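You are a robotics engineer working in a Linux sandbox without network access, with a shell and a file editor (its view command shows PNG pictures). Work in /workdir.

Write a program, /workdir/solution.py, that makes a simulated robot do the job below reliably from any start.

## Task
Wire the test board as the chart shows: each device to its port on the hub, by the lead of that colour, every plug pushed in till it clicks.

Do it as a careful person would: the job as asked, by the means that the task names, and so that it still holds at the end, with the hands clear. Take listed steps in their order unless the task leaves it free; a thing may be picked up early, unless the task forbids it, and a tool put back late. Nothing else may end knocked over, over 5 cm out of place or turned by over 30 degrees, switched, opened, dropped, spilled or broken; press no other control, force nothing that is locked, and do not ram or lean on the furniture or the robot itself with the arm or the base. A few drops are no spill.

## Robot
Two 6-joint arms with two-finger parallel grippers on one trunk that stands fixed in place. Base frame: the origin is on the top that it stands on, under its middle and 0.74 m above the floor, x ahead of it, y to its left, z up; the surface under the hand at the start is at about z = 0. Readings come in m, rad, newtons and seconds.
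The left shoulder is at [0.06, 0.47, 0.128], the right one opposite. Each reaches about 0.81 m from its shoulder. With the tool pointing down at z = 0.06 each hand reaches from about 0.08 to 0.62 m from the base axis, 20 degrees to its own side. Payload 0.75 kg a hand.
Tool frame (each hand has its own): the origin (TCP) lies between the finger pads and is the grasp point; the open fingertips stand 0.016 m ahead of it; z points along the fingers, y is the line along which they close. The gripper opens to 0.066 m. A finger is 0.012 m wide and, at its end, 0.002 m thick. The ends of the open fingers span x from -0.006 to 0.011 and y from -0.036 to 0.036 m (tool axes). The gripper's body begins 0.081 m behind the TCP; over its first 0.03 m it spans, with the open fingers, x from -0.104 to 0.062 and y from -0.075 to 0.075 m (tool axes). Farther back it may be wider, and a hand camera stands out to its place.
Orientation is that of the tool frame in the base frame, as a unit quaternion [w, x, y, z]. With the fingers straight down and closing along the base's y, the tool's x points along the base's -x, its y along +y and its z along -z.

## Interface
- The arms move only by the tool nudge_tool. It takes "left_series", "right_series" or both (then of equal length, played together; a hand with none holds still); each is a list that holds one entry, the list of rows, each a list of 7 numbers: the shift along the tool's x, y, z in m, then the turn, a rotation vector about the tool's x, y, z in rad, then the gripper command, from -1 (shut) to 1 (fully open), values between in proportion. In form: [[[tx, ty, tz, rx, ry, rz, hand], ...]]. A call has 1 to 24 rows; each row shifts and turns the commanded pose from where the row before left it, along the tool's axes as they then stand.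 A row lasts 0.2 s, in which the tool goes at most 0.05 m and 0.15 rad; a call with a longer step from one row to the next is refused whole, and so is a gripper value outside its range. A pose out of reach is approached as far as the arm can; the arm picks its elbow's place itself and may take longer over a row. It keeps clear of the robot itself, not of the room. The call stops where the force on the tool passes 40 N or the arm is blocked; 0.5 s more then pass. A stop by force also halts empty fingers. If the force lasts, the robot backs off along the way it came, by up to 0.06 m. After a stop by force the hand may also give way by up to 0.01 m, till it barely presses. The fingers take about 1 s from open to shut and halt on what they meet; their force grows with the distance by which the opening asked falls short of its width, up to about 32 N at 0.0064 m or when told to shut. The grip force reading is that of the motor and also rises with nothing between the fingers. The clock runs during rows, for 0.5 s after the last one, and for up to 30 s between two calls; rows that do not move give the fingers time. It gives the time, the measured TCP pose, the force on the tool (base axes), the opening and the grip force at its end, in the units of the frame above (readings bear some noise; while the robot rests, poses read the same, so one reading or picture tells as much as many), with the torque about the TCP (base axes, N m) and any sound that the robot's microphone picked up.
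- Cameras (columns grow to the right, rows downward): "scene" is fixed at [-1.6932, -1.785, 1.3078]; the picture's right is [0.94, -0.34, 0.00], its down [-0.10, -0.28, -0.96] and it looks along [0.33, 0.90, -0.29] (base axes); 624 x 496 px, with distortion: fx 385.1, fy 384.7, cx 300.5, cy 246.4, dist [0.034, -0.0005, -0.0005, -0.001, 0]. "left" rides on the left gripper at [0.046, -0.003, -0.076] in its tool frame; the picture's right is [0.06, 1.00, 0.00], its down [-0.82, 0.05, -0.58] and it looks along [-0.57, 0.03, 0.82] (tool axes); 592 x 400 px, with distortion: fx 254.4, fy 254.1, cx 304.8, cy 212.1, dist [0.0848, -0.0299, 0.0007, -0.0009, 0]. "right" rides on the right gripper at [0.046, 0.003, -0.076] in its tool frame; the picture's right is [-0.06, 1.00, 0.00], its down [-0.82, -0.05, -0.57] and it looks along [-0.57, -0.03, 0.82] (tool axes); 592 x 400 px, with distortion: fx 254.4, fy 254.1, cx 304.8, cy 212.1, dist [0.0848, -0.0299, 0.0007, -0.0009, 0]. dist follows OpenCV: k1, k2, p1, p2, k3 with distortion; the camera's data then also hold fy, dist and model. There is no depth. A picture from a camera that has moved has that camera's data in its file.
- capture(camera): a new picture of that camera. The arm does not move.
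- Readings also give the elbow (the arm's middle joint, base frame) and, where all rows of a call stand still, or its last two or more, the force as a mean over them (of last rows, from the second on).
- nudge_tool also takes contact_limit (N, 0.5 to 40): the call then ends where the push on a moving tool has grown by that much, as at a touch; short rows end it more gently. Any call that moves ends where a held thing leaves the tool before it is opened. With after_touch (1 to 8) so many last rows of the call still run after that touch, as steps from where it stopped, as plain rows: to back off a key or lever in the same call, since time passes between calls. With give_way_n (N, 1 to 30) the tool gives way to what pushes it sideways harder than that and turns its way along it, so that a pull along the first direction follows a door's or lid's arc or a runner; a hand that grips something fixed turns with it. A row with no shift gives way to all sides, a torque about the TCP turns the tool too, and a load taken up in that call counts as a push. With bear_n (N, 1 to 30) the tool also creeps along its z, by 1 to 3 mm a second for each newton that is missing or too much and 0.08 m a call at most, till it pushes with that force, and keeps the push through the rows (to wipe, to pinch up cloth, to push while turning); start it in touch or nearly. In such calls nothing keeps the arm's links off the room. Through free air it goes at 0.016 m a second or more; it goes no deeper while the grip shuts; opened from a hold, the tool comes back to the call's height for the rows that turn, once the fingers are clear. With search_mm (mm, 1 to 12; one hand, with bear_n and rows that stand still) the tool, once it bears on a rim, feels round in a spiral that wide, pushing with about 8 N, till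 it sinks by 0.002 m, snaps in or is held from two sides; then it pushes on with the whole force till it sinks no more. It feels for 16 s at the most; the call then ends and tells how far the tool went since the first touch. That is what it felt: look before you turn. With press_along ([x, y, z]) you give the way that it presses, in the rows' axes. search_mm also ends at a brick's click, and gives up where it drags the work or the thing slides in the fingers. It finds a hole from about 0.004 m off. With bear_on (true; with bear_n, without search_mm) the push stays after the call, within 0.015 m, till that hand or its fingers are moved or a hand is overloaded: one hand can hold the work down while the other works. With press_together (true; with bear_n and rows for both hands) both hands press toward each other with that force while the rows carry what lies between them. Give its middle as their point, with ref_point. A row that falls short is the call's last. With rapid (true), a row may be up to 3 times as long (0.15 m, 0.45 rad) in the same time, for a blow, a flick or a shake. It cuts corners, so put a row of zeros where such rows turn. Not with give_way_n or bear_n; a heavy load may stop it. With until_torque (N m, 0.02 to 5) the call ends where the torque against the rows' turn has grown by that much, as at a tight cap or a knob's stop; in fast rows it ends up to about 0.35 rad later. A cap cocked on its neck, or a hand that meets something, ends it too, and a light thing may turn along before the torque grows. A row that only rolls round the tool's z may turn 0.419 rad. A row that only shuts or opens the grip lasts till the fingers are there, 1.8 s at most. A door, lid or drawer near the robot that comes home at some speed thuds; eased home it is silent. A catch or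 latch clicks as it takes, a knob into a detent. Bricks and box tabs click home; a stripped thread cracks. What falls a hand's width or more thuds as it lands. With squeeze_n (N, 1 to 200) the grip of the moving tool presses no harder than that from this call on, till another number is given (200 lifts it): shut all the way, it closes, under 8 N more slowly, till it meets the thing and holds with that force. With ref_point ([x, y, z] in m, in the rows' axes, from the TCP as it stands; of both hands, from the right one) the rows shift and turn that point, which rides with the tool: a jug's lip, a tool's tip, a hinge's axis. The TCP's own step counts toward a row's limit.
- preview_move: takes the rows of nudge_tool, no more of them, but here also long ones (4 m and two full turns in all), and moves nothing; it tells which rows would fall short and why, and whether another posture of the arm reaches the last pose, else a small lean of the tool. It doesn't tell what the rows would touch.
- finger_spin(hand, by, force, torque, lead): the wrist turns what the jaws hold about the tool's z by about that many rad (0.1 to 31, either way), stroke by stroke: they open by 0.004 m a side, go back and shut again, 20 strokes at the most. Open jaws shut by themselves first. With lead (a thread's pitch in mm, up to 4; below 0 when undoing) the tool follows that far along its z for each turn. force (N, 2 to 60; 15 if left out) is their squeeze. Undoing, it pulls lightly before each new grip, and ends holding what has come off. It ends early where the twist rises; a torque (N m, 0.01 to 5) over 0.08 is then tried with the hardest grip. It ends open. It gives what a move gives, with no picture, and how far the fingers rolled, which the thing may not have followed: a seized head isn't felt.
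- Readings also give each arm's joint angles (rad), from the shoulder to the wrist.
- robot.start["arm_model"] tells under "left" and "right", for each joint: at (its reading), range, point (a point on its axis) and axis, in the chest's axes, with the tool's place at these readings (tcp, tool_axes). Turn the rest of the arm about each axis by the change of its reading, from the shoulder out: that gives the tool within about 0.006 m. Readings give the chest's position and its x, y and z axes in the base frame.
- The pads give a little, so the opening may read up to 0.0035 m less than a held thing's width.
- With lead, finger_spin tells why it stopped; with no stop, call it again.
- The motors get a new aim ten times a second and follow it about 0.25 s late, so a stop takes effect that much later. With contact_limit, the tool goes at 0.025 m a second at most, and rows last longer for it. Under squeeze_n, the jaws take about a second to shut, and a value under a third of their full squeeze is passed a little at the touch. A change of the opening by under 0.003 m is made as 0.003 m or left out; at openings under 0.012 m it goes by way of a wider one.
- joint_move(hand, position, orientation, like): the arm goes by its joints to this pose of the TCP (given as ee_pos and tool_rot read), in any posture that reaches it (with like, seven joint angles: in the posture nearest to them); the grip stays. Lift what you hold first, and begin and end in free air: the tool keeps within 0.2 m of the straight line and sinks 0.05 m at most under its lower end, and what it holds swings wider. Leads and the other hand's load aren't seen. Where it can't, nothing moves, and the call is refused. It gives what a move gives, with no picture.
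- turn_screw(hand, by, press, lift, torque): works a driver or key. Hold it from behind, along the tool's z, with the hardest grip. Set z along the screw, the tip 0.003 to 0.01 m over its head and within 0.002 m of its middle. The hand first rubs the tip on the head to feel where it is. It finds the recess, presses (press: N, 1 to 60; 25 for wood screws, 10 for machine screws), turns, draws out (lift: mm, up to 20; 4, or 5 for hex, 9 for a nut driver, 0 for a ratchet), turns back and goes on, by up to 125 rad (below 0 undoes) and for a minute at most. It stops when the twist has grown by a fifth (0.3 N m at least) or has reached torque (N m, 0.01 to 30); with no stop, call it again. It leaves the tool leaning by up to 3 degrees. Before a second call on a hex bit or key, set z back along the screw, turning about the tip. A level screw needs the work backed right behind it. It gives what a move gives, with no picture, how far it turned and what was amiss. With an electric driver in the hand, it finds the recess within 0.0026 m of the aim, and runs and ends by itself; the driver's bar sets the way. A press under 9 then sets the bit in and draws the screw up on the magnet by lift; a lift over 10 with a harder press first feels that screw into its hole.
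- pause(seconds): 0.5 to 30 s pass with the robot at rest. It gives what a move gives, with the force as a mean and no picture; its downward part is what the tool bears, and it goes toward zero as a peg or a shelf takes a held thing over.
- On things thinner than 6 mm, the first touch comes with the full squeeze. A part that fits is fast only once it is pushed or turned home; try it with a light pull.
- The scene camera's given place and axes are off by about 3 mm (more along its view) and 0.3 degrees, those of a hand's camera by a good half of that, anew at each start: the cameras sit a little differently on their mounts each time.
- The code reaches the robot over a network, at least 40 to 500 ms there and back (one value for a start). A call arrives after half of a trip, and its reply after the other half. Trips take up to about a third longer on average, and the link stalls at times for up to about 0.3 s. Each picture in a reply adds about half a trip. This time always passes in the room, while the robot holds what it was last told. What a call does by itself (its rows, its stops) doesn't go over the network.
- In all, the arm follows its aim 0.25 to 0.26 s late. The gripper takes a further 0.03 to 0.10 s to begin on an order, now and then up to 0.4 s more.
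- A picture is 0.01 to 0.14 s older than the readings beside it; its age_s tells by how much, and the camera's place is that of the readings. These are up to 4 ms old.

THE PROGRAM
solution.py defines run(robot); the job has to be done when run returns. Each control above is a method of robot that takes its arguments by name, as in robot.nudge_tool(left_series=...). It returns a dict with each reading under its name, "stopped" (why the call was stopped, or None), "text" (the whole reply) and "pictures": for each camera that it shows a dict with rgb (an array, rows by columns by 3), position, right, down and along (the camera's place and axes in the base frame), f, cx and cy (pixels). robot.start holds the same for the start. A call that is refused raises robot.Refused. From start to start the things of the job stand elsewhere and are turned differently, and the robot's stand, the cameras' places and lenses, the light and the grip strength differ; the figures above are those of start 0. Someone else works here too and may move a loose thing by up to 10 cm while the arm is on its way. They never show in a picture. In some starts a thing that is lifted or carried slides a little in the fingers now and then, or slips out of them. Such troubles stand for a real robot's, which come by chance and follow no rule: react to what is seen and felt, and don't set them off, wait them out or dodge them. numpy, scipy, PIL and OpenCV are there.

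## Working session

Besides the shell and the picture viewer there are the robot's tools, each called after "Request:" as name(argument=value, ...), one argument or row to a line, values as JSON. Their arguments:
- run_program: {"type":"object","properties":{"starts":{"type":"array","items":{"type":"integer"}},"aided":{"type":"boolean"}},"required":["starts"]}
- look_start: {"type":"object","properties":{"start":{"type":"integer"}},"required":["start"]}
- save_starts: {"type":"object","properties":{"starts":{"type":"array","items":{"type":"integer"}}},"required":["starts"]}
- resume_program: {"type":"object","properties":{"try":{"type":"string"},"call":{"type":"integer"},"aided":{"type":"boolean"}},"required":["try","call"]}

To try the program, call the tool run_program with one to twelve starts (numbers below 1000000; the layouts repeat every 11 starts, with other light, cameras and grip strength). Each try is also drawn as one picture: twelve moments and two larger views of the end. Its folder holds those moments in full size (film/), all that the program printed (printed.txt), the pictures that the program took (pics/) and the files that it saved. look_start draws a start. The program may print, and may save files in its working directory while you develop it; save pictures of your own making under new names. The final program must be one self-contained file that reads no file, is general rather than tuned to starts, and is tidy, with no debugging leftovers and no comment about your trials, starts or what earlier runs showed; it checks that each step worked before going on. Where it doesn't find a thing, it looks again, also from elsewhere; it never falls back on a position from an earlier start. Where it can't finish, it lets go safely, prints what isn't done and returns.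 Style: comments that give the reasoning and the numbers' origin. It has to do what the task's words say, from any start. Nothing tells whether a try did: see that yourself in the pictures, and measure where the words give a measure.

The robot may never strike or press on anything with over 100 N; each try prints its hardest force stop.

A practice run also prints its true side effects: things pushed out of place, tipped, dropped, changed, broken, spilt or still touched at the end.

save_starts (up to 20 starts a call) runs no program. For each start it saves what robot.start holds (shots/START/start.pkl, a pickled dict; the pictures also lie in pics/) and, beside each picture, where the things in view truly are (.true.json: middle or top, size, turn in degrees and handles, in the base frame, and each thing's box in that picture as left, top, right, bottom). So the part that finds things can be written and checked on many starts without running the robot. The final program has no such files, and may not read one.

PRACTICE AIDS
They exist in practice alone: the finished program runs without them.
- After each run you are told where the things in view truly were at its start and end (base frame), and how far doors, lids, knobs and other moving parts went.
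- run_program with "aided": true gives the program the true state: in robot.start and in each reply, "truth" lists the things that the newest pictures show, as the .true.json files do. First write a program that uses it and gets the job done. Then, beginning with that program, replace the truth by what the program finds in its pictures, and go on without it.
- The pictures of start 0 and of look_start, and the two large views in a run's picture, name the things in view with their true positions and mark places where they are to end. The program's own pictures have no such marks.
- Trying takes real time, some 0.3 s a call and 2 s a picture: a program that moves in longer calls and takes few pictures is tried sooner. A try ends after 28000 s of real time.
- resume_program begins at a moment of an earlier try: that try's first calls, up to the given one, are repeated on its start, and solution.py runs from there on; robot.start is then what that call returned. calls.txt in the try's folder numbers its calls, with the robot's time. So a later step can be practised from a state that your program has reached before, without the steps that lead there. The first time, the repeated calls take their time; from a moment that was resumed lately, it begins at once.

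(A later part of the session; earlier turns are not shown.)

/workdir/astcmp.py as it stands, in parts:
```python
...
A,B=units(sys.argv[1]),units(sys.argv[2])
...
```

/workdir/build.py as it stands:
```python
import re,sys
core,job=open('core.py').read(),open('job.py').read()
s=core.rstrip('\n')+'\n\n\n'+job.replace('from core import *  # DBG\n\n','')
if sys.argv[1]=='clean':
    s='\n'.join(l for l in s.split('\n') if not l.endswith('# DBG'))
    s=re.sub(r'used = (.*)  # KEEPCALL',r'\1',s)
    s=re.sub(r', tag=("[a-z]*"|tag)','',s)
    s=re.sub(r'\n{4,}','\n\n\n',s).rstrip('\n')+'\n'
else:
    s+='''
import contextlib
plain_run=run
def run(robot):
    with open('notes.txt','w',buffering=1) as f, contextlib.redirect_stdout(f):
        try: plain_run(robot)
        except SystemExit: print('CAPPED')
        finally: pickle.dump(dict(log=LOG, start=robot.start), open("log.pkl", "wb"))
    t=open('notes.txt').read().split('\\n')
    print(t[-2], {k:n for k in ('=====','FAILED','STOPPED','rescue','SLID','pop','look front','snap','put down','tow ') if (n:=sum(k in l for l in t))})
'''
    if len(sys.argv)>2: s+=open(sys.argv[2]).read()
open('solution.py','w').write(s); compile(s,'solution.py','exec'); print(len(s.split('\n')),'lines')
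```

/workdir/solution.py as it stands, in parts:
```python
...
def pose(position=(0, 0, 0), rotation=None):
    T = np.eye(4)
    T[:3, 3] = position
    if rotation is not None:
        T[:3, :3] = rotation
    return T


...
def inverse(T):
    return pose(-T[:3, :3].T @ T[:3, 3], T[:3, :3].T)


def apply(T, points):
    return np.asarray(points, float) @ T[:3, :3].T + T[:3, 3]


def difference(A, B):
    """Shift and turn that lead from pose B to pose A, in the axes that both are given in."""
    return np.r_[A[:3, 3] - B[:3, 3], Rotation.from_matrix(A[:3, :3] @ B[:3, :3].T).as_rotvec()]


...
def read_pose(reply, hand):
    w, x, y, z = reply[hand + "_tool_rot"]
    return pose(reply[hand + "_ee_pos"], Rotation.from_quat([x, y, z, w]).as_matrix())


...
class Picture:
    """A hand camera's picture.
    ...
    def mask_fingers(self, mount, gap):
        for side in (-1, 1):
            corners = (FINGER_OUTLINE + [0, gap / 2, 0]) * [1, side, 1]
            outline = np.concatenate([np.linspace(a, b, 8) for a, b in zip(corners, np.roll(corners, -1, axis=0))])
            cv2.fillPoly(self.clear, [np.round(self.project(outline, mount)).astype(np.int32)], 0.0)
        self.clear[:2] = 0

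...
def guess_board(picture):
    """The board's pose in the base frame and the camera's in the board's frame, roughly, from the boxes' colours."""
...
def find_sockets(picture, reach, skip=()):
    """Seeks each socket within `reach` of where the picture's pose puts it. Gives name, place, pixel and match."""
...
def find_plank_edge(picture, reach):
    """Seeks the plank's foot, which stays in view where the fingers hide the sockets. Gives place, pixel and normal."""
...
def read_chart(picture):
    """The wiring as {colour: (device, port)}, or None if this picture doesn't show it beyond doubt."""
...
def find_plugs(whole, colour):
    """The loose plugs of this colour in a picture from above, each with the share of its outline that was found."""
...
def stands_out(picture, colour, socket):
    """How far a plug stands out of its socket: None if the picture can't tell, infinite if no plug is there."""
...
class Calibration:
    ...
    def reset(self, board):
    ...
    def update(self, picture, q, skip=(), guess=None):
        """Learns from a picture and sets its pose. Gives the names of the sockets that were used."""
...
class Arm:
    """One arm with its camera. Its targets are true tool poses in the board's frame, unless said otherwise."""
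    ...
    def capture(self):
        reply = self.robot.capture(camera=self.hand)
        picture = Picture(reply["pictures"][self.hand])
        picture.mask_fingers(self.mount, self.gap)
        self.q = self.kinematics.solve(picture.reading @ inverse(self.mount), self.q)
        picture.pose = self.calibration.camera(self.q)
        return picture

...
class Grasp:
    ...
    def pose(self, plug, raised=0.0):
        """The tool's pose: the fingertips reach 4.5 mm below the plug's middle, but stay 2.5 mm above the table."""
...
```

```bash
            crowd = clutter.share(place + columns(np.arange(-18, 29, 3), np.arange(-20, 21, 3), np.arange(-6, 60, 4)))
            stretch = sum(max(np.linalg.norm(place - end) - 0.2, 0) for end in ends)
            near = sum(np.linalg.norm(place - other) < 0.045 for other in others)
            detour = 4 * np.linalg.norm((place - plug[:3, 3])[:2]) + 2 * abs(place[1] - socket_y(socket))
            return 10 * crowd + 30 * stretch + near + detour

        places = [np.array([x, plug[1, 3] + y, BODY[2] / 2])
                  for x in np.arange(-0.09, -0.22, -0.02) for y in np.arange(-0.2, 0.21, 0.02)]
        spots = [(rating + (1 - share) * abs(turn), pose(place, rotvec([0, 0, share * turn]) @ plug[:3, :3]))
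                 for place, rating in zip(places, map(cost, places)) for share in (1, 0.6, 0.3, 0)]
        spots.sort(key=lambda pair: pair[0])
        spot = next((spot for _, spot in spots if arm.can_visit(spot @ inverse(held))), None)
        if spot is None:
            raise Stopped("no place to lay the plug down")
        # It is let go when the plug or a fingertip, whichever is lower, is 1.5 mm above the table.
        above = pose([0, 0, CARRY_Z - spot[2, 3]]) @ spot
        lowest = np.r_[apply(above @ inverse(held), hand_points(arm.gap)), apply(above, PLUG_PARTS[0])][:, 2].min()
        note("put down", spot[:3, 3] / MM, round(cost(spot[:3, 3]), 2))  # DBG
        path = path + [above, pose([0, 0, 0.012 - lowest]) @ above]
        arm.go(*[p @ inverse(held) for p in path], speed=0.6, learn=True)
        arm.go(pose([0, 0, 1.5 * MM - lowest]) @ above @ inverse(held), speed=0.3)
        self.loose[colour].append(pose(spot[:3, 3], rotvec([0, 0, heading(above)])))
        arm.move_fingers(0.028)

    def tow(self, arm, colour, socket, held, clutter, stuck):
        """Draws the lead's other plug out of a place where no hand can grip it, and lays the held one down again."""
        path = self.way_up(arm, held, clutter)
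        path.append(pose([0, 0, TRAVEL_Z - CARRY_Z]) @ path[-1])
        headed = lambda angle: rotvec([0, 0, angle - heading(path[-1])]) @ path[-1][:3, :3]
        # The pull goes toward the middle of the table and a little ahead, away from the shoulder; each time farther.
        inward, length = -np.sign(stuck[1, 3]), TOW_LENGTH + 0.04 * self.tows[colour]
        x = np.clip(stuck[0, 3] + 0.08, -0.2, -0.1)
        ends = [pose([x, stuck[1, 3] + inward * share * length, TRAVEL_Z], headed(angle))
                for share in (1, 0.9, 0.8) for angle in (inward * 60 * DEG, inward * 30 * DEG, heading(path[-1]))]
        end = next((end for end in ends if arm.reaches(end @ inverse(held))), path[-1])
        self.tows[colour] += 1
        self.loose[colour] = []
        note("tow", where(stuck), where(end))  # DBG
        arm.go(*[p @ inverse(held) for p in path + [end]], speed=0.4)
        self.look(arm, held, tag="towed")  # DBG
        backs = [pose([x, stuck[1, 3] + inward * 0.2, TRAVEL_Z], rotation) for rotation in (headed(0), end[:3, :3])]
        back = next((back for back in backs if arm.reaches(back @ inverse(held))), end)
        self.put_down(arm, colour, socket, held, clutter, [back])

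    # Plugging in

    def fit_held(self, arm, picture, colour, socket, held):
        """Measures the plug in the fingers. Gives its pose and whether that is sure enough to plug it in."""
        picture.clear = np.ones_like(picture.clear)  # the plug is seen against the fingers
        camera = arm.calibration.camera_on_tool()
        near, share = fit_plug(picture, colour, held, HELD, camera, darker=0.6)
        # It has slid if a pose far from the expected one fits clearly better. One picture doesn't give such a pose
        # closely enough, so it is gripped anew. A lead across it can feign a slide, hence more proof after each miss.
        fits = [fit_plug(picture, colour, held @ pose([x * MM, 0, 0]), SLID, camera, (12, 6, 3, 2), 0.6)
                for x in (0, -7, -13, 5)]
        far, far_share = max(fits, key=lambda fit: fit[1])
        moved = np.linalg.norm(difference(far, held) * [1, 0, 1, 0, 0.03, 0]) > 4 * MM  # the nose is 0.03 m ahead
        slid = moved and far_share > max(share + min(0.15 + 0.1 * self.misses[socket], 0.3), 0.8)
        note("   held", show(difference(near, held)), round(share, 2), show(difference(far, held)), round(far_share, 2), "SLID" * int(slid))  # DBG
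        if BIAS: near = near @ step_pose(BIAS.pop(0))  # DBG
        # A plug that is hard to see is gripped anew once, and then trusted to be where the grip put it.
        return (far, False) if slid else (near, share > 0.4 or self.misses[socket] % 2 == 1)

    def enter(self, arm, socket, held, aim):
        """Brings the nose 2 mm into the mouth of the socket, whose lead-in forgives about 2 mm."""
        nose, grip = nose_length(socket), inverse(held)
        correction = np.array([0, 0, 0.4 * MM])  # the arm sags a little in the last step
        for turn in range(3):
            if turn:
                arm.go(aim @ seat(socket, nose + 13 * MM) @ grip, speed=0.3)
            # All steps go the same way, so that the joints' friction stays on one side.
            arm.go(aim @ seat(socket, nose + 8 * MM) @ grip, speed=0.3, learn=True)
            arm.settle(aim @ seat(socket, nose + 2 * MM) @ grip, 0.8 * MM, 4, axes=(1, 2))
            arm.go(pose(correction) @ aim @ seat(socket, nose - 2 * MM) @ grip, speed=0.1)
            off = difference(arm.tool @ held, aim @ seat(socket))[:3] * [0, 1, 1]
            if abs(off[1]) < 1.2 * MM and abs(off[2]) < 0.8 * MM:
                break
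            correction -= 0.6 * np.clip(off, -2 * MM, 2 * MM)
            note("   again from", off / MM)  # DBG

    def press_home(self, arm, socket, held, aim):
        """Pushes harder and harder till the click is heard. Tells whether it was."""
        nose, grip, arm.heard, steer = nose_length(socket), inverse(held), "", np.zeros(3)
        angles, most = arm.give(seat(socket) @ grip)
        off = lambda: difference(arm.tool @ held, seat(socket))[:3]
        # Stages of (pushes in N, upward force in N, speed). The detent takes some 15 N, and the joints' friction
        # adds to that. A plug that has gone in askew and jams is freed by bearing down and up while pushing.
        ramp, hard = np.unique(np.minimum([7, 12, 17, 21], most)), min(most + 4, 24)
        stages = (ramp, 0, 0.12), ([hard], 0, 0.6), ([26], -7, 0.3), ([26], 9, 0.3), ([28], -3, 0.9)
        for pushes, lift, speed in stages:
            with suppress(Stopped):
                for push in pushes:
                    note("   push", round(push), show(difference(arm.tool @ held, seat(socket))), arm.force, round(most))  # DBG
                    if nose + off()[0] > 3.5 * MM:  # this deep in, the socket guides the nose
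                        target = pose([2 * MM, 0, 0]) @ arm.tool
                    else:
                        steer = np.clip(steer - 0.7 * (off() - aim[:3, 3]) * [0, 1, 1], -2 * MM, 2 * MM)
                        target = pose(steer) @ aim @ seat(socket, -off()[0] - 1.5 * MM) @ grip
                    arm.go(target, speed=speed, extra=[push, 0, lift] @ angles)
                    if "snap" in arm.heard:
                        break
                note("   pushed", show(difference(arm.tool @ held, seat(socket))), arm.force)  # DBG
                arm.go(arm.tool, speed=0.25)  # takes the push off, or the hand would leap when it opens
            note("   eased", show(difference(arm.tool @ held, seat(socket))), arm.force)  # DBG
            # More force is no use if the nose stands on the rim or beside the socket, or the grip has changed.
            missed = nose + off()[0] < 2.5 * MM or abs(off()[1]) > 2.5 * MM or not holds_plug(arm.gap)
            if "snap" in arm.heard or missed:
                break
        return "snap" in arm.heard

    def leave_in(self, arm, socket):
        """Opens no wider than the 34 mm from socket to socket, and draws up and a little away from the board."""
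        self.filled.add(socket)
        self.seated.add(socket)
        arm.move_fingers(0.034)
        arm.go(arm.tool @ pose([0.004, 0, -HOVER]), speed=0.6)

    def plug_in(self, arm, colour, socket, held, clutter):
        """Carries the plug to its socket and puts it in. If that fails twice, it is laid down for a new grip."""
        front = seat(socket, nose_length(socket) + 0.018)  # from here the camera sees the socket over the nose
        over = pose([front[0, 3], front[1, 3], CARRY_Z])
        arm.go(*[p @ inverse(held) for p in self.way_up(arm, held, clutter) + [over, front]], speed=0.6)
        for _ in range(2):
            held, in_place = self.fit_held(arm, self.look(arm, held, tag="front"), colour, socket, held)
            if not (in_place and holds_plug(arm.gap)):
                self.misses[socket] += 1
                break
            aim = pose(DITHER[self.misses[socket] % len(DITHER)])
            self.enter(arm, socket, held, aim)
            if self.press_home(arm, socket, held, aim):
                return self.leave_in(arm, socket)
            self.misses[socket] += 1
            self.look(arm, held, tag="failed")  # DBG
            try:
                arm.go(front @ inverse(held), speed=0.3, contact_limit=30)
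            except Stopped:  # it holds fast, so it is in; the inspection will tell how far
                return self.leave_in(arm, socket)
        self.put_down(arm, colour, socket, held, clutter, [pose(over[:3, 3], (arm.tool @ held)[:3, :3])])

    def connect_one(self, colour):
        """Puts one plug of this lead in, or else moves it to where that can be done next time."""
        plug, socket, pictures = self.locate(colour)
        note("=====", colour, socket, where(plug), time.strftime("%X"))  # DBG
        if len(LOG) > 1100: raise SystemExit  # DBG
        arms = self.arms_for(socket_y(socket))
        arm = self.arm_for(plug, arms)
        if arm is None:
            raise Missing("no hand can grip the plug")
        stuck = [other for other in self.loose[colour] if other is not plug and not self.arm_for(other, arms)]
        own = arm is arms[0]  # the other arm only hands the plug over, by way of the table
        held, fit, clutter = self.pick(self.use(arm), colour, plug, pictures, GRASPS, socket if own else None)
        if stuck and self.tows[colour] < 3:
            self.tow(arm, colour, socket, held, clutter, stuck[0])
        elif fit and own:
            self.plug_in(arm, colour, socket, held, clutter)
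        else:
            self.put_down(arm, colour, socket, held, clutter, self.way_up(arm, held, clutter))

    # Checking and mending

    def inspect(self):
        """Looks at every plug that was put in, from up to three places, as a lead may hide it from one.

        One that is gone counts as loose, one that stands out as proud. The limit is under half of the 4 mm at which
        the detent holds a plug that hasn't clicked; it is wider for one that a second push didn't move.
        """
        colours = {socket: colour for colour, sockets in self.wiring.items() for socket in sockets}
        unsure, faults = set(self.filled), {}
        for shift, height in ((0.03, 0.2), (-0.02, 0.22), (0.0, 0.19)):
            waiting = sorted(unsure, key=socket_y)
            while waiting:
                y = socket_y(waiting[0]) + shift
                picture = self.view(self.arms_for(y)[0], -0.015, y, height, tag="inspect")
                for socket in [s for s in waiting if abs(socket_y(s) - y) < 0.055]:
                    waiting.remove(socket)
                    out = stands_out(picture, colours[socket], socket) if picture else None
                    if out is not None and out < (3 * MM if socket in self.pushed else 1.8 * MM):
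                        unsure.remove(socket)
                        self.seated.add(socket)
                    elif out is not None:
                        faults[socket] = out, picture
        self.proud = {s: faults[s] for s in unsure if s in faults and faults[s][0] <= nose_length(s)}
        self.seated -= {s for s in unsure if s in faults and s not in self.proud}
        note("INSPECTED", {s: round(v[0] / MM, 1) for s, v in self.proud.items()}, "open", set(colours) - self.seated, "unsure", unsure)  # DBG

    def push_again(self, colour, socket):
        """Grips a proud plug where it is and pushes. If that twice brings no click, it is drawn out and put in anew."""
        out, picture = self.proud.pop(socket)
        note("===== again", colour, socket, out / MM)  # DBG
        arm = self.use(self.arms_for(socket_y(socket))[0])
        grasps = [grasp for grasp in GRASPS if grasp.for_plugging]
        held, fit, clutter = self.pick(arm, colour, seat(socket, out), [picture], grasps, socket)
        if fit and not self.press_home(arm, socket, held, np.eye(4)):
            self.pushed ^= {socket}
            if socket not in self.pushed:
                self.seated.remove(socket)
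                return self.plug_in(arm, colour, socket, held, clutter)
        self.leave_in(arm, socket)

    def let_go(self):
        """Gets both hands empty and free after a step that went wrong."""
        for arm in self.arms:
            tips = apply(arm.tool, [0, 0, 16 * MM])
            with suppress(Stopped):
                # A plug in mid air is lowered to the table first. One that is in its socket stays there.
                if arm.shut and arm.gap > 1.5 * MM and tips[2] > 0.012 and tips[0] < -0.024:
                    back = pose([min(CLEAR_X - tips[0], 0), 0, 0]) @ arm.tool
                    arm.go(back, pose([0, 0, 5 * MM - tips[2]]) @ back, speed=0.4)
            with suppress(Stopped):
                if arm.shut:
                    arm.move_fingers(0.028)
                if arm.cornered:
                    arm.work_free()

    def attempt(self, step, *arguments):
        """Runs a step. Gives None if it worked, else the reason, with the hands emptied."""
        try:
            step(*arguments)
        except Stopped as reason:
            note("FAILED", arguments, reason)  # DBG
            FAILS.append(reason)  # DBG
            if len(FAILS) == CAP: raise SystemExit  # DBG
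            self.let_go()
            return reason

    def insist(self, step, *arguments):
        return self.attempt(step, *arguments) and self.attempt(step, *arguments)

    # The whole

    def calibrate(self, arm):
        """Two more views in working postures, turned differently, tell the joints' offsets from the board's place."""
        self.use(arm).find_board()
        for x, y, z, lean, yaw in ((-0.1, 0.08, 0.08, 24, 15), (-0.09, 0.26, 0.1, 28, -15)):
            arm.go(hand_down([x, y * arm.side, z], lean * DEG, yaw * arm.side * DEG))
            self.look(arm, tag="calibrate")

    def find_wiring(self):
        """Reads the chart, from where the camera looks over the board at all of it; if need be from elsewhere."""
        for x, y, z, lean in ((-0.04, 0.06, 0.28, 54), (-0.1, 0.1, 0.26, 60), (-0.03, 0.0, 0.31, 49)):
            for arm in self.arms[::-1]:
                target = hand_down([x, y * arm.side, z], lean * DEG)
                if arm.reaches(target):
                    self.use(arm).travel(target)
                    self.wiring = read_chart(arm.capture()) or {}
                    LOG[-1]["tag"] = "chart"  # DBG
                    if self.wiring:
                        return
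        raise Stopped("the chart could not be read")

    def next_colour(self, colours):
        """The lead to wire next: leads already wired should loop over as few loose plugs as can be."""
        def covers(first, later):
            # A wired lead stands 0.07 m out from its sockets, and its other 0.27 m make a bow between them.
            low, high = sorted(map(socket_y, self.wiring[first]))
            depth = 0.07 + np.sqrt(max(0.135 ** 2 - (high - low) ** 2 / 4, 0))
            inside = [min(p[1, 3] - low, high - p[1, 3], p[0, 3] + depth) for p in self.loose[later]]
            return np.sum(np.clip(np.array(inside) / 0.03 + 1, 0, 1))

        # A lead that needs towing sweeps the table, so it had better come late. Changes of arm only break ties.
        side = {colour: socket_y(self.wiring[colour][0]) > 0 for colour in colours}
        towed = {colour: any(self.room(plug) < 0.17 for plug in self.loose[colour]) for colour in colours}
        trouble = {pair: covers(*pair) + 0.5 * towed[pair[0]] for pair in itertools.permutations(colours, 2)}

        def cost(order):
            changes = sum(side[a] != side[b] for a, b in zip(order, order[1:]))
            return sum(trouble[pair] for pair in itertools.combinations(order, 2)) + 0.01 * changes

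        return min(itertools.permutations(colours), key=cost)[0]

    def wire(self):
        """Does the job. Gives a list of what is not done."""
        for step in ((self.calibrate, self.arms[0]), (self.calibrate, self.arms[1]), (self.find_wiring,)):
            trouble = self.insist(*step)
            if trouble:
                return [f"nothing is wired, as {trouble}"]
        note(self.wiring)  # DBG
        if TEST: TEST(self)  # DBG
        for arm in self.arms[::-1]:
            self.attempt(self.survey, arm, [c for c in self.wiring if socket_y(self.wiring[c][0]) * arm.side > 0])
        # The first round should do. Later ones take up what was missed, or was pulled out while others were wired.
        for _ in range(4):
            waiting = list(filter(self.open_sockets, self.wiring))
            while waiting:
                colour = self.next_colour(waiting)
                waiting.remove(colour)
                for _ in range(6):  # two plugs, each of which may need a tow, a hand-over or a new grip
                    if not self.open_sockets(colour) or isinstance(self.attempt(self.connect_one, colour), Missing):
                        break
            for colour, sockets in self.wiring.items():
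                for socket in sockets:
                    if socket in self.proud:
                        self.attempt(self.push_again, colour, socket)
            self.attempt(self.inspect)
            if not self.proud and not any(map(self.open_sockets, self.wiring)):
                break
        return [f"the {colour} lead is not home in socket {socket}" for colour, sockets in self.wiring.items()
                for socket in sockets if socket in self.proud or socket not in self.seated]


def run(robot):
    job = Job(robot)
    undone = job.wire()
    for arm in job.arms:
        if job.insist(arm.park):
            undone.append(f"the {arm.hand} hand is not back at rest")
    print("Not done: " + "; ".join(undone) if undone else "All leads are plugged in as the chart shows.")
TEST, FAILS, CAP, BIAS = None, [], 10, []  # DBG
E
python - <<'E'
s=open('/workdir/build.py').read()
s=s.replace("    s=re.sub(r', tag=","    s=re.sub(r'used = (.*)  # KEEPCALL',r'\\1',s)\n    s=re.sub(r', tag=")
open('/workdir/build.py','w').write(s)
E
python build.py clean; awk 'length>120 {print FNR": "length}' solution.py
cat > astcmp.py <<'E'
import ast,sys,difflib
def units(f):
    t=ast.parse(open(f).read()); U={}
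    for n in ast.walk(t):
        if isinstance(n,(ast.FunctionDef,ast.ClassDef,ast.Module)) and n.body and isinstance(n.body[0],ast.Expr) and isinstance(getattr(n.body[0],'value',None),ast.Constant) and len(n.body)>1: n.body=n.body[1:]
    def add(k,n): U[k]=U.get(k,'')+ast.unparse(n).replace('socket_y(socket)','SOCKETS[socket][0]').replace('nose_length(socket)','NOSE[SOCKETS[socket][1]]')+'\n'
    for n in t.body:
        if isinstance(n,ast.ClassDef):
            for m in n.body: add(n.name+'.'+getattr(m,'name','_'),m)
        elif isinstance(n,ast.FunctionDef): add(n.name,n)
        elif isinstance(n,(ast.Assign,ast.AugAssign)): add(ast.unparse(n.targets[0] if isinstance(n,ast.Assign) else n.target),n)
    return U
A,B=units(sys.argv[1]),units(sys.argv[2])
print('only old',[k for k in A if k not in B]); print('only new',[k for k in B if k not in A])
print('changed',[k for k in A if k in B and A[k]!=B[k]])
E
python astcmp.py old/plain_026.py solution.py
```

```text
1666 lines
only old ['PLANK_RGB', 'balanced', 'colour_masks', 'EASY_BEND', 'Job.run']
only new ['Picture.table_colour', 'Picture.sort_colours', '(PLANK_RGB, MAT_RGB)', 'OBSTACLES', 'CHART_MIDDLE', 'CHART_SPREAD', 'chart_pixels', 'find_chart', 'line_misfits', 'SEEN_LYING', 'SEEN_PROPPED', 'IN_SOCKET', 'Calibration.to_base', '(LEAST_BEND, EASY_BEND)', 'OPEN', 'socket_y', 'nose_length', 'Job.wire']
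changed ['TABLE_RGB', 'Picture.__init__', 'Picture.cover', 'Picture.mask', 'evolve', 'guess_board', 'find_sockets', 'find_plank_edge', 'outline_edges', 'fit_plug', 'rough_pose', 'find_plugs', 'read_chart', 'stands_out', 'Clutter.share', 'Calibration.joints_for', 'Stopped._', 'Missing._', 'Arm.__init__', 'Arm.read', 'Arm.rows_to', 'Arm.from_shoulder', 'Arm.accepts', 'Arm.reaches', 'Arm.settle', 'Arm.set_opening', 'Arm.capture', 'Grasp.__init__', 'Grasp.pose', 'Job.__init__', 'Job.arms_for', 'Job.look', 'Job.note_plugs', 'Job.view', 'Job.choose', 'Job.locate', 'Job.clearance', 'Job.plan_grasp', 'Job.find_again', 'Job.pick', 'Job.way_up', 'Job.put_down', 'Job.tow', 'Job.enter', 'Job.press_home', 'Job.connect_one', 'Job.push_again', 'Job.inspect', 'Job.next_colour', 'run']
```

```bash
cd /workdir && cat > eq.py <<'E'
import importlib.util,pickle,numpy as np,glob,warnings; warnings.simplefilter('ignore')
def load(f,n):
    sp=importlib.util.spec_from_file_location(n,f); m=importlib.util.module_from_spec(sp); sp.loader.exec_module(m); return m
O,N=load('old/plain_026.py','o'),load('solution.py','n')
def pic(M,st,e):
    h=e['hand']; p=M.Picture(e['pic']); p.mask_fingers(M.inverse(M.read_pose(st,h))@M.Picture(st['pictures'][h]).reading,e['gap']); p.pose=e['pose']; return p
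def flat(x):
    if x is None: return []
    if isinstance(x,str): return [hash(x)%1000]
    if isinstance(x,dict): return flat(list(x.items()))
    if isinstance(x,(list,tuple)): return [v for y in x for v in flat(y)]
    return list(np.ravel(x))
def d(a,b):
    a,b=flat(a),flat(b)
    return np.inf if len(a)!=len(b) else (np.nanmax(np.abs(np.nan_to_num(np.array(a,float),posinf=9)-np.nan_to_num(np.array(b,float),posinf=9))) if a else 0)
W={}
for k,f in enumerate(sorted(glob.glob('runs/024_*/log.pkl'))):
    D=pickle.load(open(f,'rb')); st=D['start']; L=[e for e in D['log'] if e['kind']=='look']
    def cmp(name,e,fn): W.setdefault(name,[]).append(d(fn(O,pic(O,st,e)),fn(N,pic(N,st,e))))
    for e in [L[0],L[1]]:
        a,b=O.guess_board(pic(O,st,e)),N.guess_board(pic(N,st,e)); print((O.difference(a[1],b[1])*[1e3,1e3,1e3,57,57,57]).round(1),end=' ')
    print()
    for e in L:
        if e['tag']=='chart': cmp('chart',e,lambda M,p:M.read_chart(p))
    for e in [e for e in L if e['tag']=='view'][:2]:
        cmp('plugs',e,lambda M,p:[M.find_plugs(p,c) for c in M.COLOURS]); cmp('sock',e,lambda M,p:[M.find_sockets(p,.004),M.find_plank_edge(p,.004)])
    for e in [e for e in L if e['tag']=='inspect'][:1]: cmp('out',e,lambda M,p:M.stands_out(p,'orange','lamp'))
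print({k:(len(v),max(v)) for k,v in W.items()})
E
python eq.py
```

```text
[ 2.  -1.   0.1  0.1  0.1  0. ] [-3.4  0.8 -3.4  0.  -1.   0. ] 
[ 0.1 -0.6  2.4  0.   0.3  0.1] [ 0.8  3.1  1.1 -0.2  0.2 -0.2] 
[ 1.  -1.6 -0.   0.1  0.1  0.2] [ 9.1 -8.4  1.9  0.7  1.4  1.1] 
[-1.9 -1.8 -1.1  0.1 -0.3  0.2] [-0.1  0.5  0.7 -0.   0.2 -0. ] 
[-0.6 -0.5  0.3 -0.  -0.   0.1] [ 0.2  3.   0.2 -0.2  0.  -0.3] 
[-2.1 -1.5  0.1  0.2 -0.3  0.2] [ 2.5 -0.3  2.2  0.1  0.8  0.1] 
[-0.3 -0.5 -0.1  0.  -0.   0.1] [ -1.  -14.4  -2.4   1.3  -0.6   2.5] 
[-0.   1.3 -1.1 -0.2 -0.2 -0.2] [-25.9 -24.7  -4.6   1.1  -3.2   2.4] 
[ 0.   0.7 -0.1 -0.  -0.  -0.1] [ 1.7  0.2  2.4  0.   0.7 -0. ] 
[-0.3  1.  -0.1 -0.1 -0.  -0.1] [ 0.4  1.1 -0.4 -0.  -0.1 -0.2] 
[ 2.   0.2  0.7 -0.1  0.3 -0. ] [-10.1  25.7   0.3  -2.2  -0.8  -5.3] 
[ 0.2 -0.2  0.3 -0.   0.1  0. ] [ 1.2  2.6  0.4 -0.3  0.3 -0.4] 
{'chart': (13, 0), 'plugs': (24, np.float64(0.0)), 'sock': (24, np.float64(0.0)), 'out': (11, np.float64(0.0))}
```

```bash
cd /workdir && cat >> astcmp.py <<'E'
if len(sys.argv)>3:
    for k in A:
        if k in B and A[k]!=B[k] and k.startswith(tuple(sys.argv[3].split(','))):
            for l in difflib.unified_diff(A[k].split('\n'),B[k].split('\n'),n=0,lineterm=''):
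                if l[0] in '+-' and l[:3] not in('+++','---'): print(l[0],l[1:].strip()[:170])
E
python astcmp.py old/plain_026.py solution.py Arm.reaches,Arm.set_op,Arm.capture,Arm.read,Job.choose,Job.locate,Job.clearance,Job.plan,Job.put_down,Job.tow,Job.press,Job.note,Job.next | tail -n +4
```

```text
- self.reading = read_pose(reply, self.hand)
- self.q = self.kinematics.solve(self.reading, np.array(reply[self.hand + '_joint angles'])[Kinematics.JOINTS])
+ angles = np.array(reply[self.hand + '_joint angles'])[Kinematics.JOINTS]
+ self.q = self.kinematics.solve(read_pose(reply, self.hand), angles)
- if self.bend(target) < 0.25:
+ if self.bend(target) < LEAST_BEND:
- way = [self.kinematics.forward(self.aim)] + [self.kinematics.forward((self.aim + q) / 2)] * int(abs(q[5] - self.aim[5]) > 2.5)
- way += [pose(-0.1 * inward / distance + [0, 0, 0.15]) @ aim, pose(5 * MM * inward / distance - [0, 0, 3 * MM]) @ aim]
+ way = [self.kinematics.forward(self.aim)]
+ if abs(q[5] - self.aim[5]) > 2.5:
+ way.append(self.kinematics.forward((self.aim + q) / 2))
+ way.append(pose(-0.1 * inward / distance + [0, 0, 0.15]) @ aim)
+ way.append(pose(5 * MM * inward / distance - [0, 0, 3 * MM]) @ aim)
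- self.grip = float(np.clip(gap / 0.033 - 1, -1, 1))
+ self.grip = float(np.clip(2 * gap / OPEN - 1, -1, 1))
- self.reading = picture.reading @ inverse(self.mount)
- self.q = self.kinematics.solve(self.reading, self.q)
+ self.q = self.kinematics.solve(picture.reading @ inverse(self.mount), self.q)
- found = find_plugs(picture, colour)
- if len(found) == 1 < len(self.open_sockets(colour)):
+ found, count = (find_plugs(picture, colour), len(self.open_sockets(colour)))
+ if len(found) == 1 < count:
- kept = [plug for plug in self.loose[colour] if not absent(picture, colour, plug) and (not any((same(plug, new) for new, _ in found)))]
- self.loose[colour] = ([plug for plug, _ in sorted(found, key=lambda f: -f[1])] + kept)[:len(self.open_sockets(colour))]
+ new = [plug for plug, _ in sorted(found, key=lambda pair: -pair[1])]
+ kept = [plug for plug in self.loose[colour] if not absent(picture, colour, plug) and (not any((same(plug, other) for other in new)))]
+ self.loose[colour] = (new + kept)[:count]
- sockets = sorted(self.open_sockets(colour), key=lambda s: SOCKETS[s][0])
- plugs = sorted(self.loose[colour], key=lambda p: p[1, 3])
+ sockets = sorted(self.open_sockets(colour), key=socket_y)
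+ plugs = sorted(self.loose[colour], key=lambda plug: plug[1, 3])
- return min(itertools.product(plugs, sockets), key=lambda pair: abs(SOCKETS[pair[1]][0] - pair[0][1, 3]))
- spreads = np.array([plugs[0][1, 3] - SOCKETS[sockets[0]][0], SOCKETS[sockets[1]][0] - plugs[1][1, 3]])
+ return min(itertools.product(plugs, sockets), key=lambda pair: abs(pair[0][1, 3] - socket_y(pair[1])))
+ spreads = np.array([plugs[0][1, 3] - socket_y(sockets[0]), socket_y(sockets[1]) - plugs[1][1, 3]])
- for attempt in range(4):
- for arm in self.arms_for(SOCKETS[self.wiring[colour][0]][0]):
- if attempt == 0 or not self.loose[colour]:
+ for turn in range(4):
+ for arm in self.arms_for(socket_y(self.wiring[colour][0])):
+ if turn == 0 or not self.loose[colour]:
- arms = self.arms_for(SOCKETS[socket][0] if abs(before[1, 3] - SOCKETS[socket][0]) < 0.1 else before[1, 3])
- picture = next(filter(None, (self.view(arm, min(before[0, 3], -0.04), before[1, 3], 0.22) for arm in arms)), None)
+ x, y = before[:2, 3]
+ arms = self.arms_for(SOCKETS[socket][0] if abs(y - SOCKETS[socket][0]) < 0.1 else y)
+ picture = next(filter(None, (self.view(arm, min(x, -0.04), y, 0.22) for arm in arms)), None)
- boxes = [((0, -0.39, 0), (0.1, 0.39, 0.066)), ((0.005, 0.15, 0), (0.1, 0.29, 0.122)), ((0.005, -0.36, 0), (0.1, -0.15, 0.122))]
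- boxes += [(middle - [0.024, 0.0075, 0.007], middle + [0.014, 0.0075, 0.007]) for middle in middles]
+ boxes = OBSTACLES + [(middle - [0.024, 0.0075, 0.007], middle + [0.014, 0.0075, 0.007]) for middle in middles]
- return min((np.linalg.norm(np.maximum(np.maximum(low - points, points - high), 0), axis=1).min() for low, high in boxes))
+ return min((np.linalg.norm(points - np.clip(points, low, high), axis=1).min() for low, high in boxes))
- bends = {lean: arm.bend(Grasp(lean / DEG, 0, 0).pose(seat(socket))) if socket else EASY_BEND for lean in {g.lean for g in grasps}}
- stretch = lambda grasp: np.interp(bends[grasp.lean], [0.25, 0.3, EASY_BEND], [3.5, 2, 0]) * grasp.for_plugging
- backward = lambda grasp: np.cos(heading(plug) + grasp.turn) < -0.2
- tried = lambda grasp: sum((grasp.like(other) for place, other in self.failed if same(place, plug)))
+ bends = {lean: arm.bend(Grasp(lean / DEG, 0, 0).pose(seat(socket))) if socket else EASY_BEND for lean in {grasp.lean for grasp in grasps}}
+ 
+ def backward(grasp):
+ return np.cos(heading(plug) + grasp.turn) < -0.2
+ 
+ def cost(share, grasp):
+ stretch = np.interp(bends[grasp.lean], [LEAST_BEND, 0.3, EASY_BEND], [3.5, 2, 0]) * grasp.for_plugging
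+ repeats = sum((grasp.like(other) for place, other in self.used_grasps if same(place, plug)))
+ return 25 * share + grasp.cost + stretch + 3 * backward(grasp) + 2 * repeats
- for share, grasp in sorted(rated, key=lambda r: 25 * r[0] + r[1].cost + stretch(r[1]) + 3 * backward(r[1]) + 2 * tried(r[1])):
+ for share, grasp in sorted(rated, key=lambda pair: cost(*pair)):
- ends = [seat(s)[:3, 3] for s in self.wiring[colour] if s in self.seated] + [p[:3, 3] for p in self.loose[colour]]
- others = [p[:3, 3] for plugs in self.loose.values() for p in plugs]
+ ends = [seat(s)[:3, 3] for s in self.wiring[colour] if s in self.seated]
+ ends += [other[:3, 3] for other in self.loose[colour]]
+ others = [other[:3, 3] for plugs in self.loose.values() for other in plugs]
- return 10 * crowd + 30 * stretch + near + 4 * np.linalg.norm((place - plug[:3, 3])[:2]) + 2 * abs(place[1] - SOCKETS[socket][0])
+ detour = 4 * np.linalg.norm((place - plug[:3, 3])[:2]) + 2 * abs(place[1] - SOCKETS[socket][0])
+ return 10 * crowd + 30 * stretch + near + detour
- spot = next((spot for _, spot in sorted(spots, key=lambda s: s[0]) if arm.can_visit(spot @ inverse(held))), None)
+ spots.sort(key=lambda pair: pair[0])
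+ spot = next((spot for _, spot in spots if arm.can_visit(spot @ inverse(held))), None)
- place, above = (spot[:3, 3], pose([0, 0, CARRY_Z - spot[2, 3]]) @ spot)
- lowest = min(apply(above @ inverse(held), hand_points(arm.gap))[:, 2].min(), apply(above, PLUG_PARTS[0])[:, 2].min())
- arm.go(*[p @ inverse(held) for p in path + [above, pose([0, 0, 0.012 - lowest]) @ above]], speed=0.6, learn=True)
+ above = pose([0, 0, CARRY_Z - spot[2, 3]]) @ spot
+ lowest = np.r_[apply(above @ inverse(held), hand_points(arm.gap)), apply(above, PLUG_PARTS[0])][:, 2].min()
+ path = path + [above, pose([0, 0, 0.012 - lowest]) @ above]
+ arm.go(*[p @ inverse(held) for p in path], speed=0.6, learn=True)
- self.loose[colour].append(pose(place, rotvec([0, 0, heading(above)])))
+ self.loose[colour].append(pose(spot[:3, 3], rotvec([0, 0, heading(above)])))
+ path.append(pose([0, 0, TRAVEL_Z - CARRY_Z]) @ path[-1])
- ends = [pose([x, stuck[1, 3] + inward * share * length, 0.11], headed(angle)) for share in (1, 0.9, 0.8) for angle in (inward * 60 * DEG, inward * 30 * DEG, heading(path[
- path.append(pose([0, 0, 0.035]) @ path[-1])
+ ends = [pose([x, stuck[1, 3] + inward * share * length, TRAVEL_Z], headed(angle)) for share in (1, 0.9, 0.8) for angle in (inward * 60 * DEG, inward * 30 * DEG, heading(p
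- backs = [pose([x, stuck[1, 3] + inward * 0.2, 0.11], rotation) for rotation in (headed(0), end[:3, :3])]
- self.put_down(arm, colour, socket, held, clutter, [next((back for back in backs if arm.reaches(back @ inverse(held))), end)])
+ backs = [pose([x, stuck[1, 3] + inward * 0.2, TRAVEL_Z], rotation) for rotation in (headed(0), end[:3, :3])]
+ back = next((back for back in backs if arm.reaches(back @ inverse(held))), end)
+ self.put_down(arm, colour, socket, held, clutter, [back])
- for pushes, lift, speed in ((ramp, 0, 0.12), ([hard], 0, 0.6), ([26], -7, 0.3), ([26], 9, 0.3), ([28], -3, 0.9)):
+ stages = ((ramp, 0, 0.12), ([hard], 0, 0.6), ([26], -7, 0.3), ([26], 9, 0.3), ([28], -3, 0.9))
+ for pushes, lift, speed in stages:
- if 'snap' in arm.heard or nose + off()[0] < 2.5 * MM or abs(off()[1]) > 2.5 * MM or (not holds_plug(arm.gap)):
+ missed = nose + off()[0] < 2.5 * MM or abs(off()[1]) > 2.5 * MM or (not holds_plug(arm.gap))
+ if 'snap' in arm.heard or missed:
- low, high = sorted((SOCKETS[socket][0] for socket in self.wiring[first]))
+ low, high = sorted(map(socket_y, self.wiring[first]))
- side = {colour: SOCKETS[self.wiring[colour][0]][0] > 0 for colour in colours}
+ side = {colour: socket_y(self.wiring[colour][0]) > 0 for colour in colours}
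- return min(itertools.permutations(colours), key=lambda order: sum((trouble[pair] for pair in itertools.combinations(order, 2))) + 0.01 * sum((side[a] != side[b] for a, b 
+ def cost(order):
+ changes = sum((side[a] != side[b] for a, b in zip(order, order[1:])))
+ return sum((trouble[pair] for pair in itertools.combinations(order, 2))) + 0.01 * changes
+ return min(itertools.permutations(colours), key=cost)[0]
+ 
```

```bash
cd /workdir && cat > eq2.py <<'E'
import importlib.util,pickle,numpy as np,glob,warnings,sys; warnings.simplefilter('ignore')
from multiprocessing import Pool
import cv2; cv2.setNumThreads(1)
def load(f,n):
    sp=importlib.util.spec_from_file_location(n,f); m=importlib.util.module_from_spec(sp); sp.loader.exec_module(m); return m
O,N=load('old/plain_026.py','o'),load('solution.py','n')
class R: pass
def one(f):
    D=pickle.load(open(f,'rb')); st=D['start']; L=[e for e in D['log'] if e['kind']=='look']; out=[]
    for i,e in enumerate(L[:12]):
        if e['tag']!='': continue
        res=[]
        for M in (O,N):
            r=R(); r.start=st; r.capture=lambda camera:{'pictures':{camera:e['pic']}}
            a=M.Arm(r,e['hand']); a.q=e['q']; a.gap=e['gap']
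            p=a.capture(); b,c=M.guess_board(p); a.calibration.reset(b); s=a.calibration.update(p,a.q,guess=c)
            res.append((len(s),p.pose,np.abs(M.apply(p.pose@M.inverse(c),[0,c[1,3],.04])-[0,c[1,3],.04])[1]))
        out.append((f[5:16],i,res[0][0],res[1][0],np.abs(O.difference(res[0][1],res[1][1])[:3]).max()*1e3,res[0][2]*1e3,res[1][2]*1e3))
    return out
if __name__=='__main__':
    rows=sum(Pool(2).map(one,sorted(glob.glob('runs/02[234]_*/log.pkl'))),[])
    print(len(rows)); A=np.array([r[2:] for r in rows]); print('sockets old',np.bincount(A[:,0].astype(int)),'new',np.bincount(A[:,1].astype(int)))
    print('guess y error old/new',np.percentile(A[:,3:],[50,90,100],axis=0).round(1).T)
    for r in rows:
        if r[4]>2 or abs(r[2]-r[3])>1: print(r)
E
OMP_NUM_THREADS=1 python eq2.py
```

```text
Still running in the background as job /tmp/bash_jobs.1000/257c8e9cbfcd (pid 8088).
```

```bash
ps aux | grep eq2 | head; cat /tmp/bash_jobs.1000/257c8e9cbfcd/std*; ls /workdir/runs | grep -c "^02[234]_"
```

```text
agent     8318  0.0  0.0   4320  2672 ?        S    10:11   0:00 grep eq2
24
```

```bash
cat /tmp/bash_jobs.1000/257c8e9cbfcd/std*
```

```text
98
sockets old [ 0  0  0  0  2  4  9  3  3 23 35 12  7] new [ 0  0  0  0  2  4  9  3  3 23 35 12  7]
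guess y error old/new [[ 4.3 14.7 20.9]
 [ 4.4 14.6 20.8]]
```

```bash
cd /workdir && sed -i 's/  # KEEPCALL/  # KEEPCALL/' job.py && python build.py debug
```

```text
1725 lines
```

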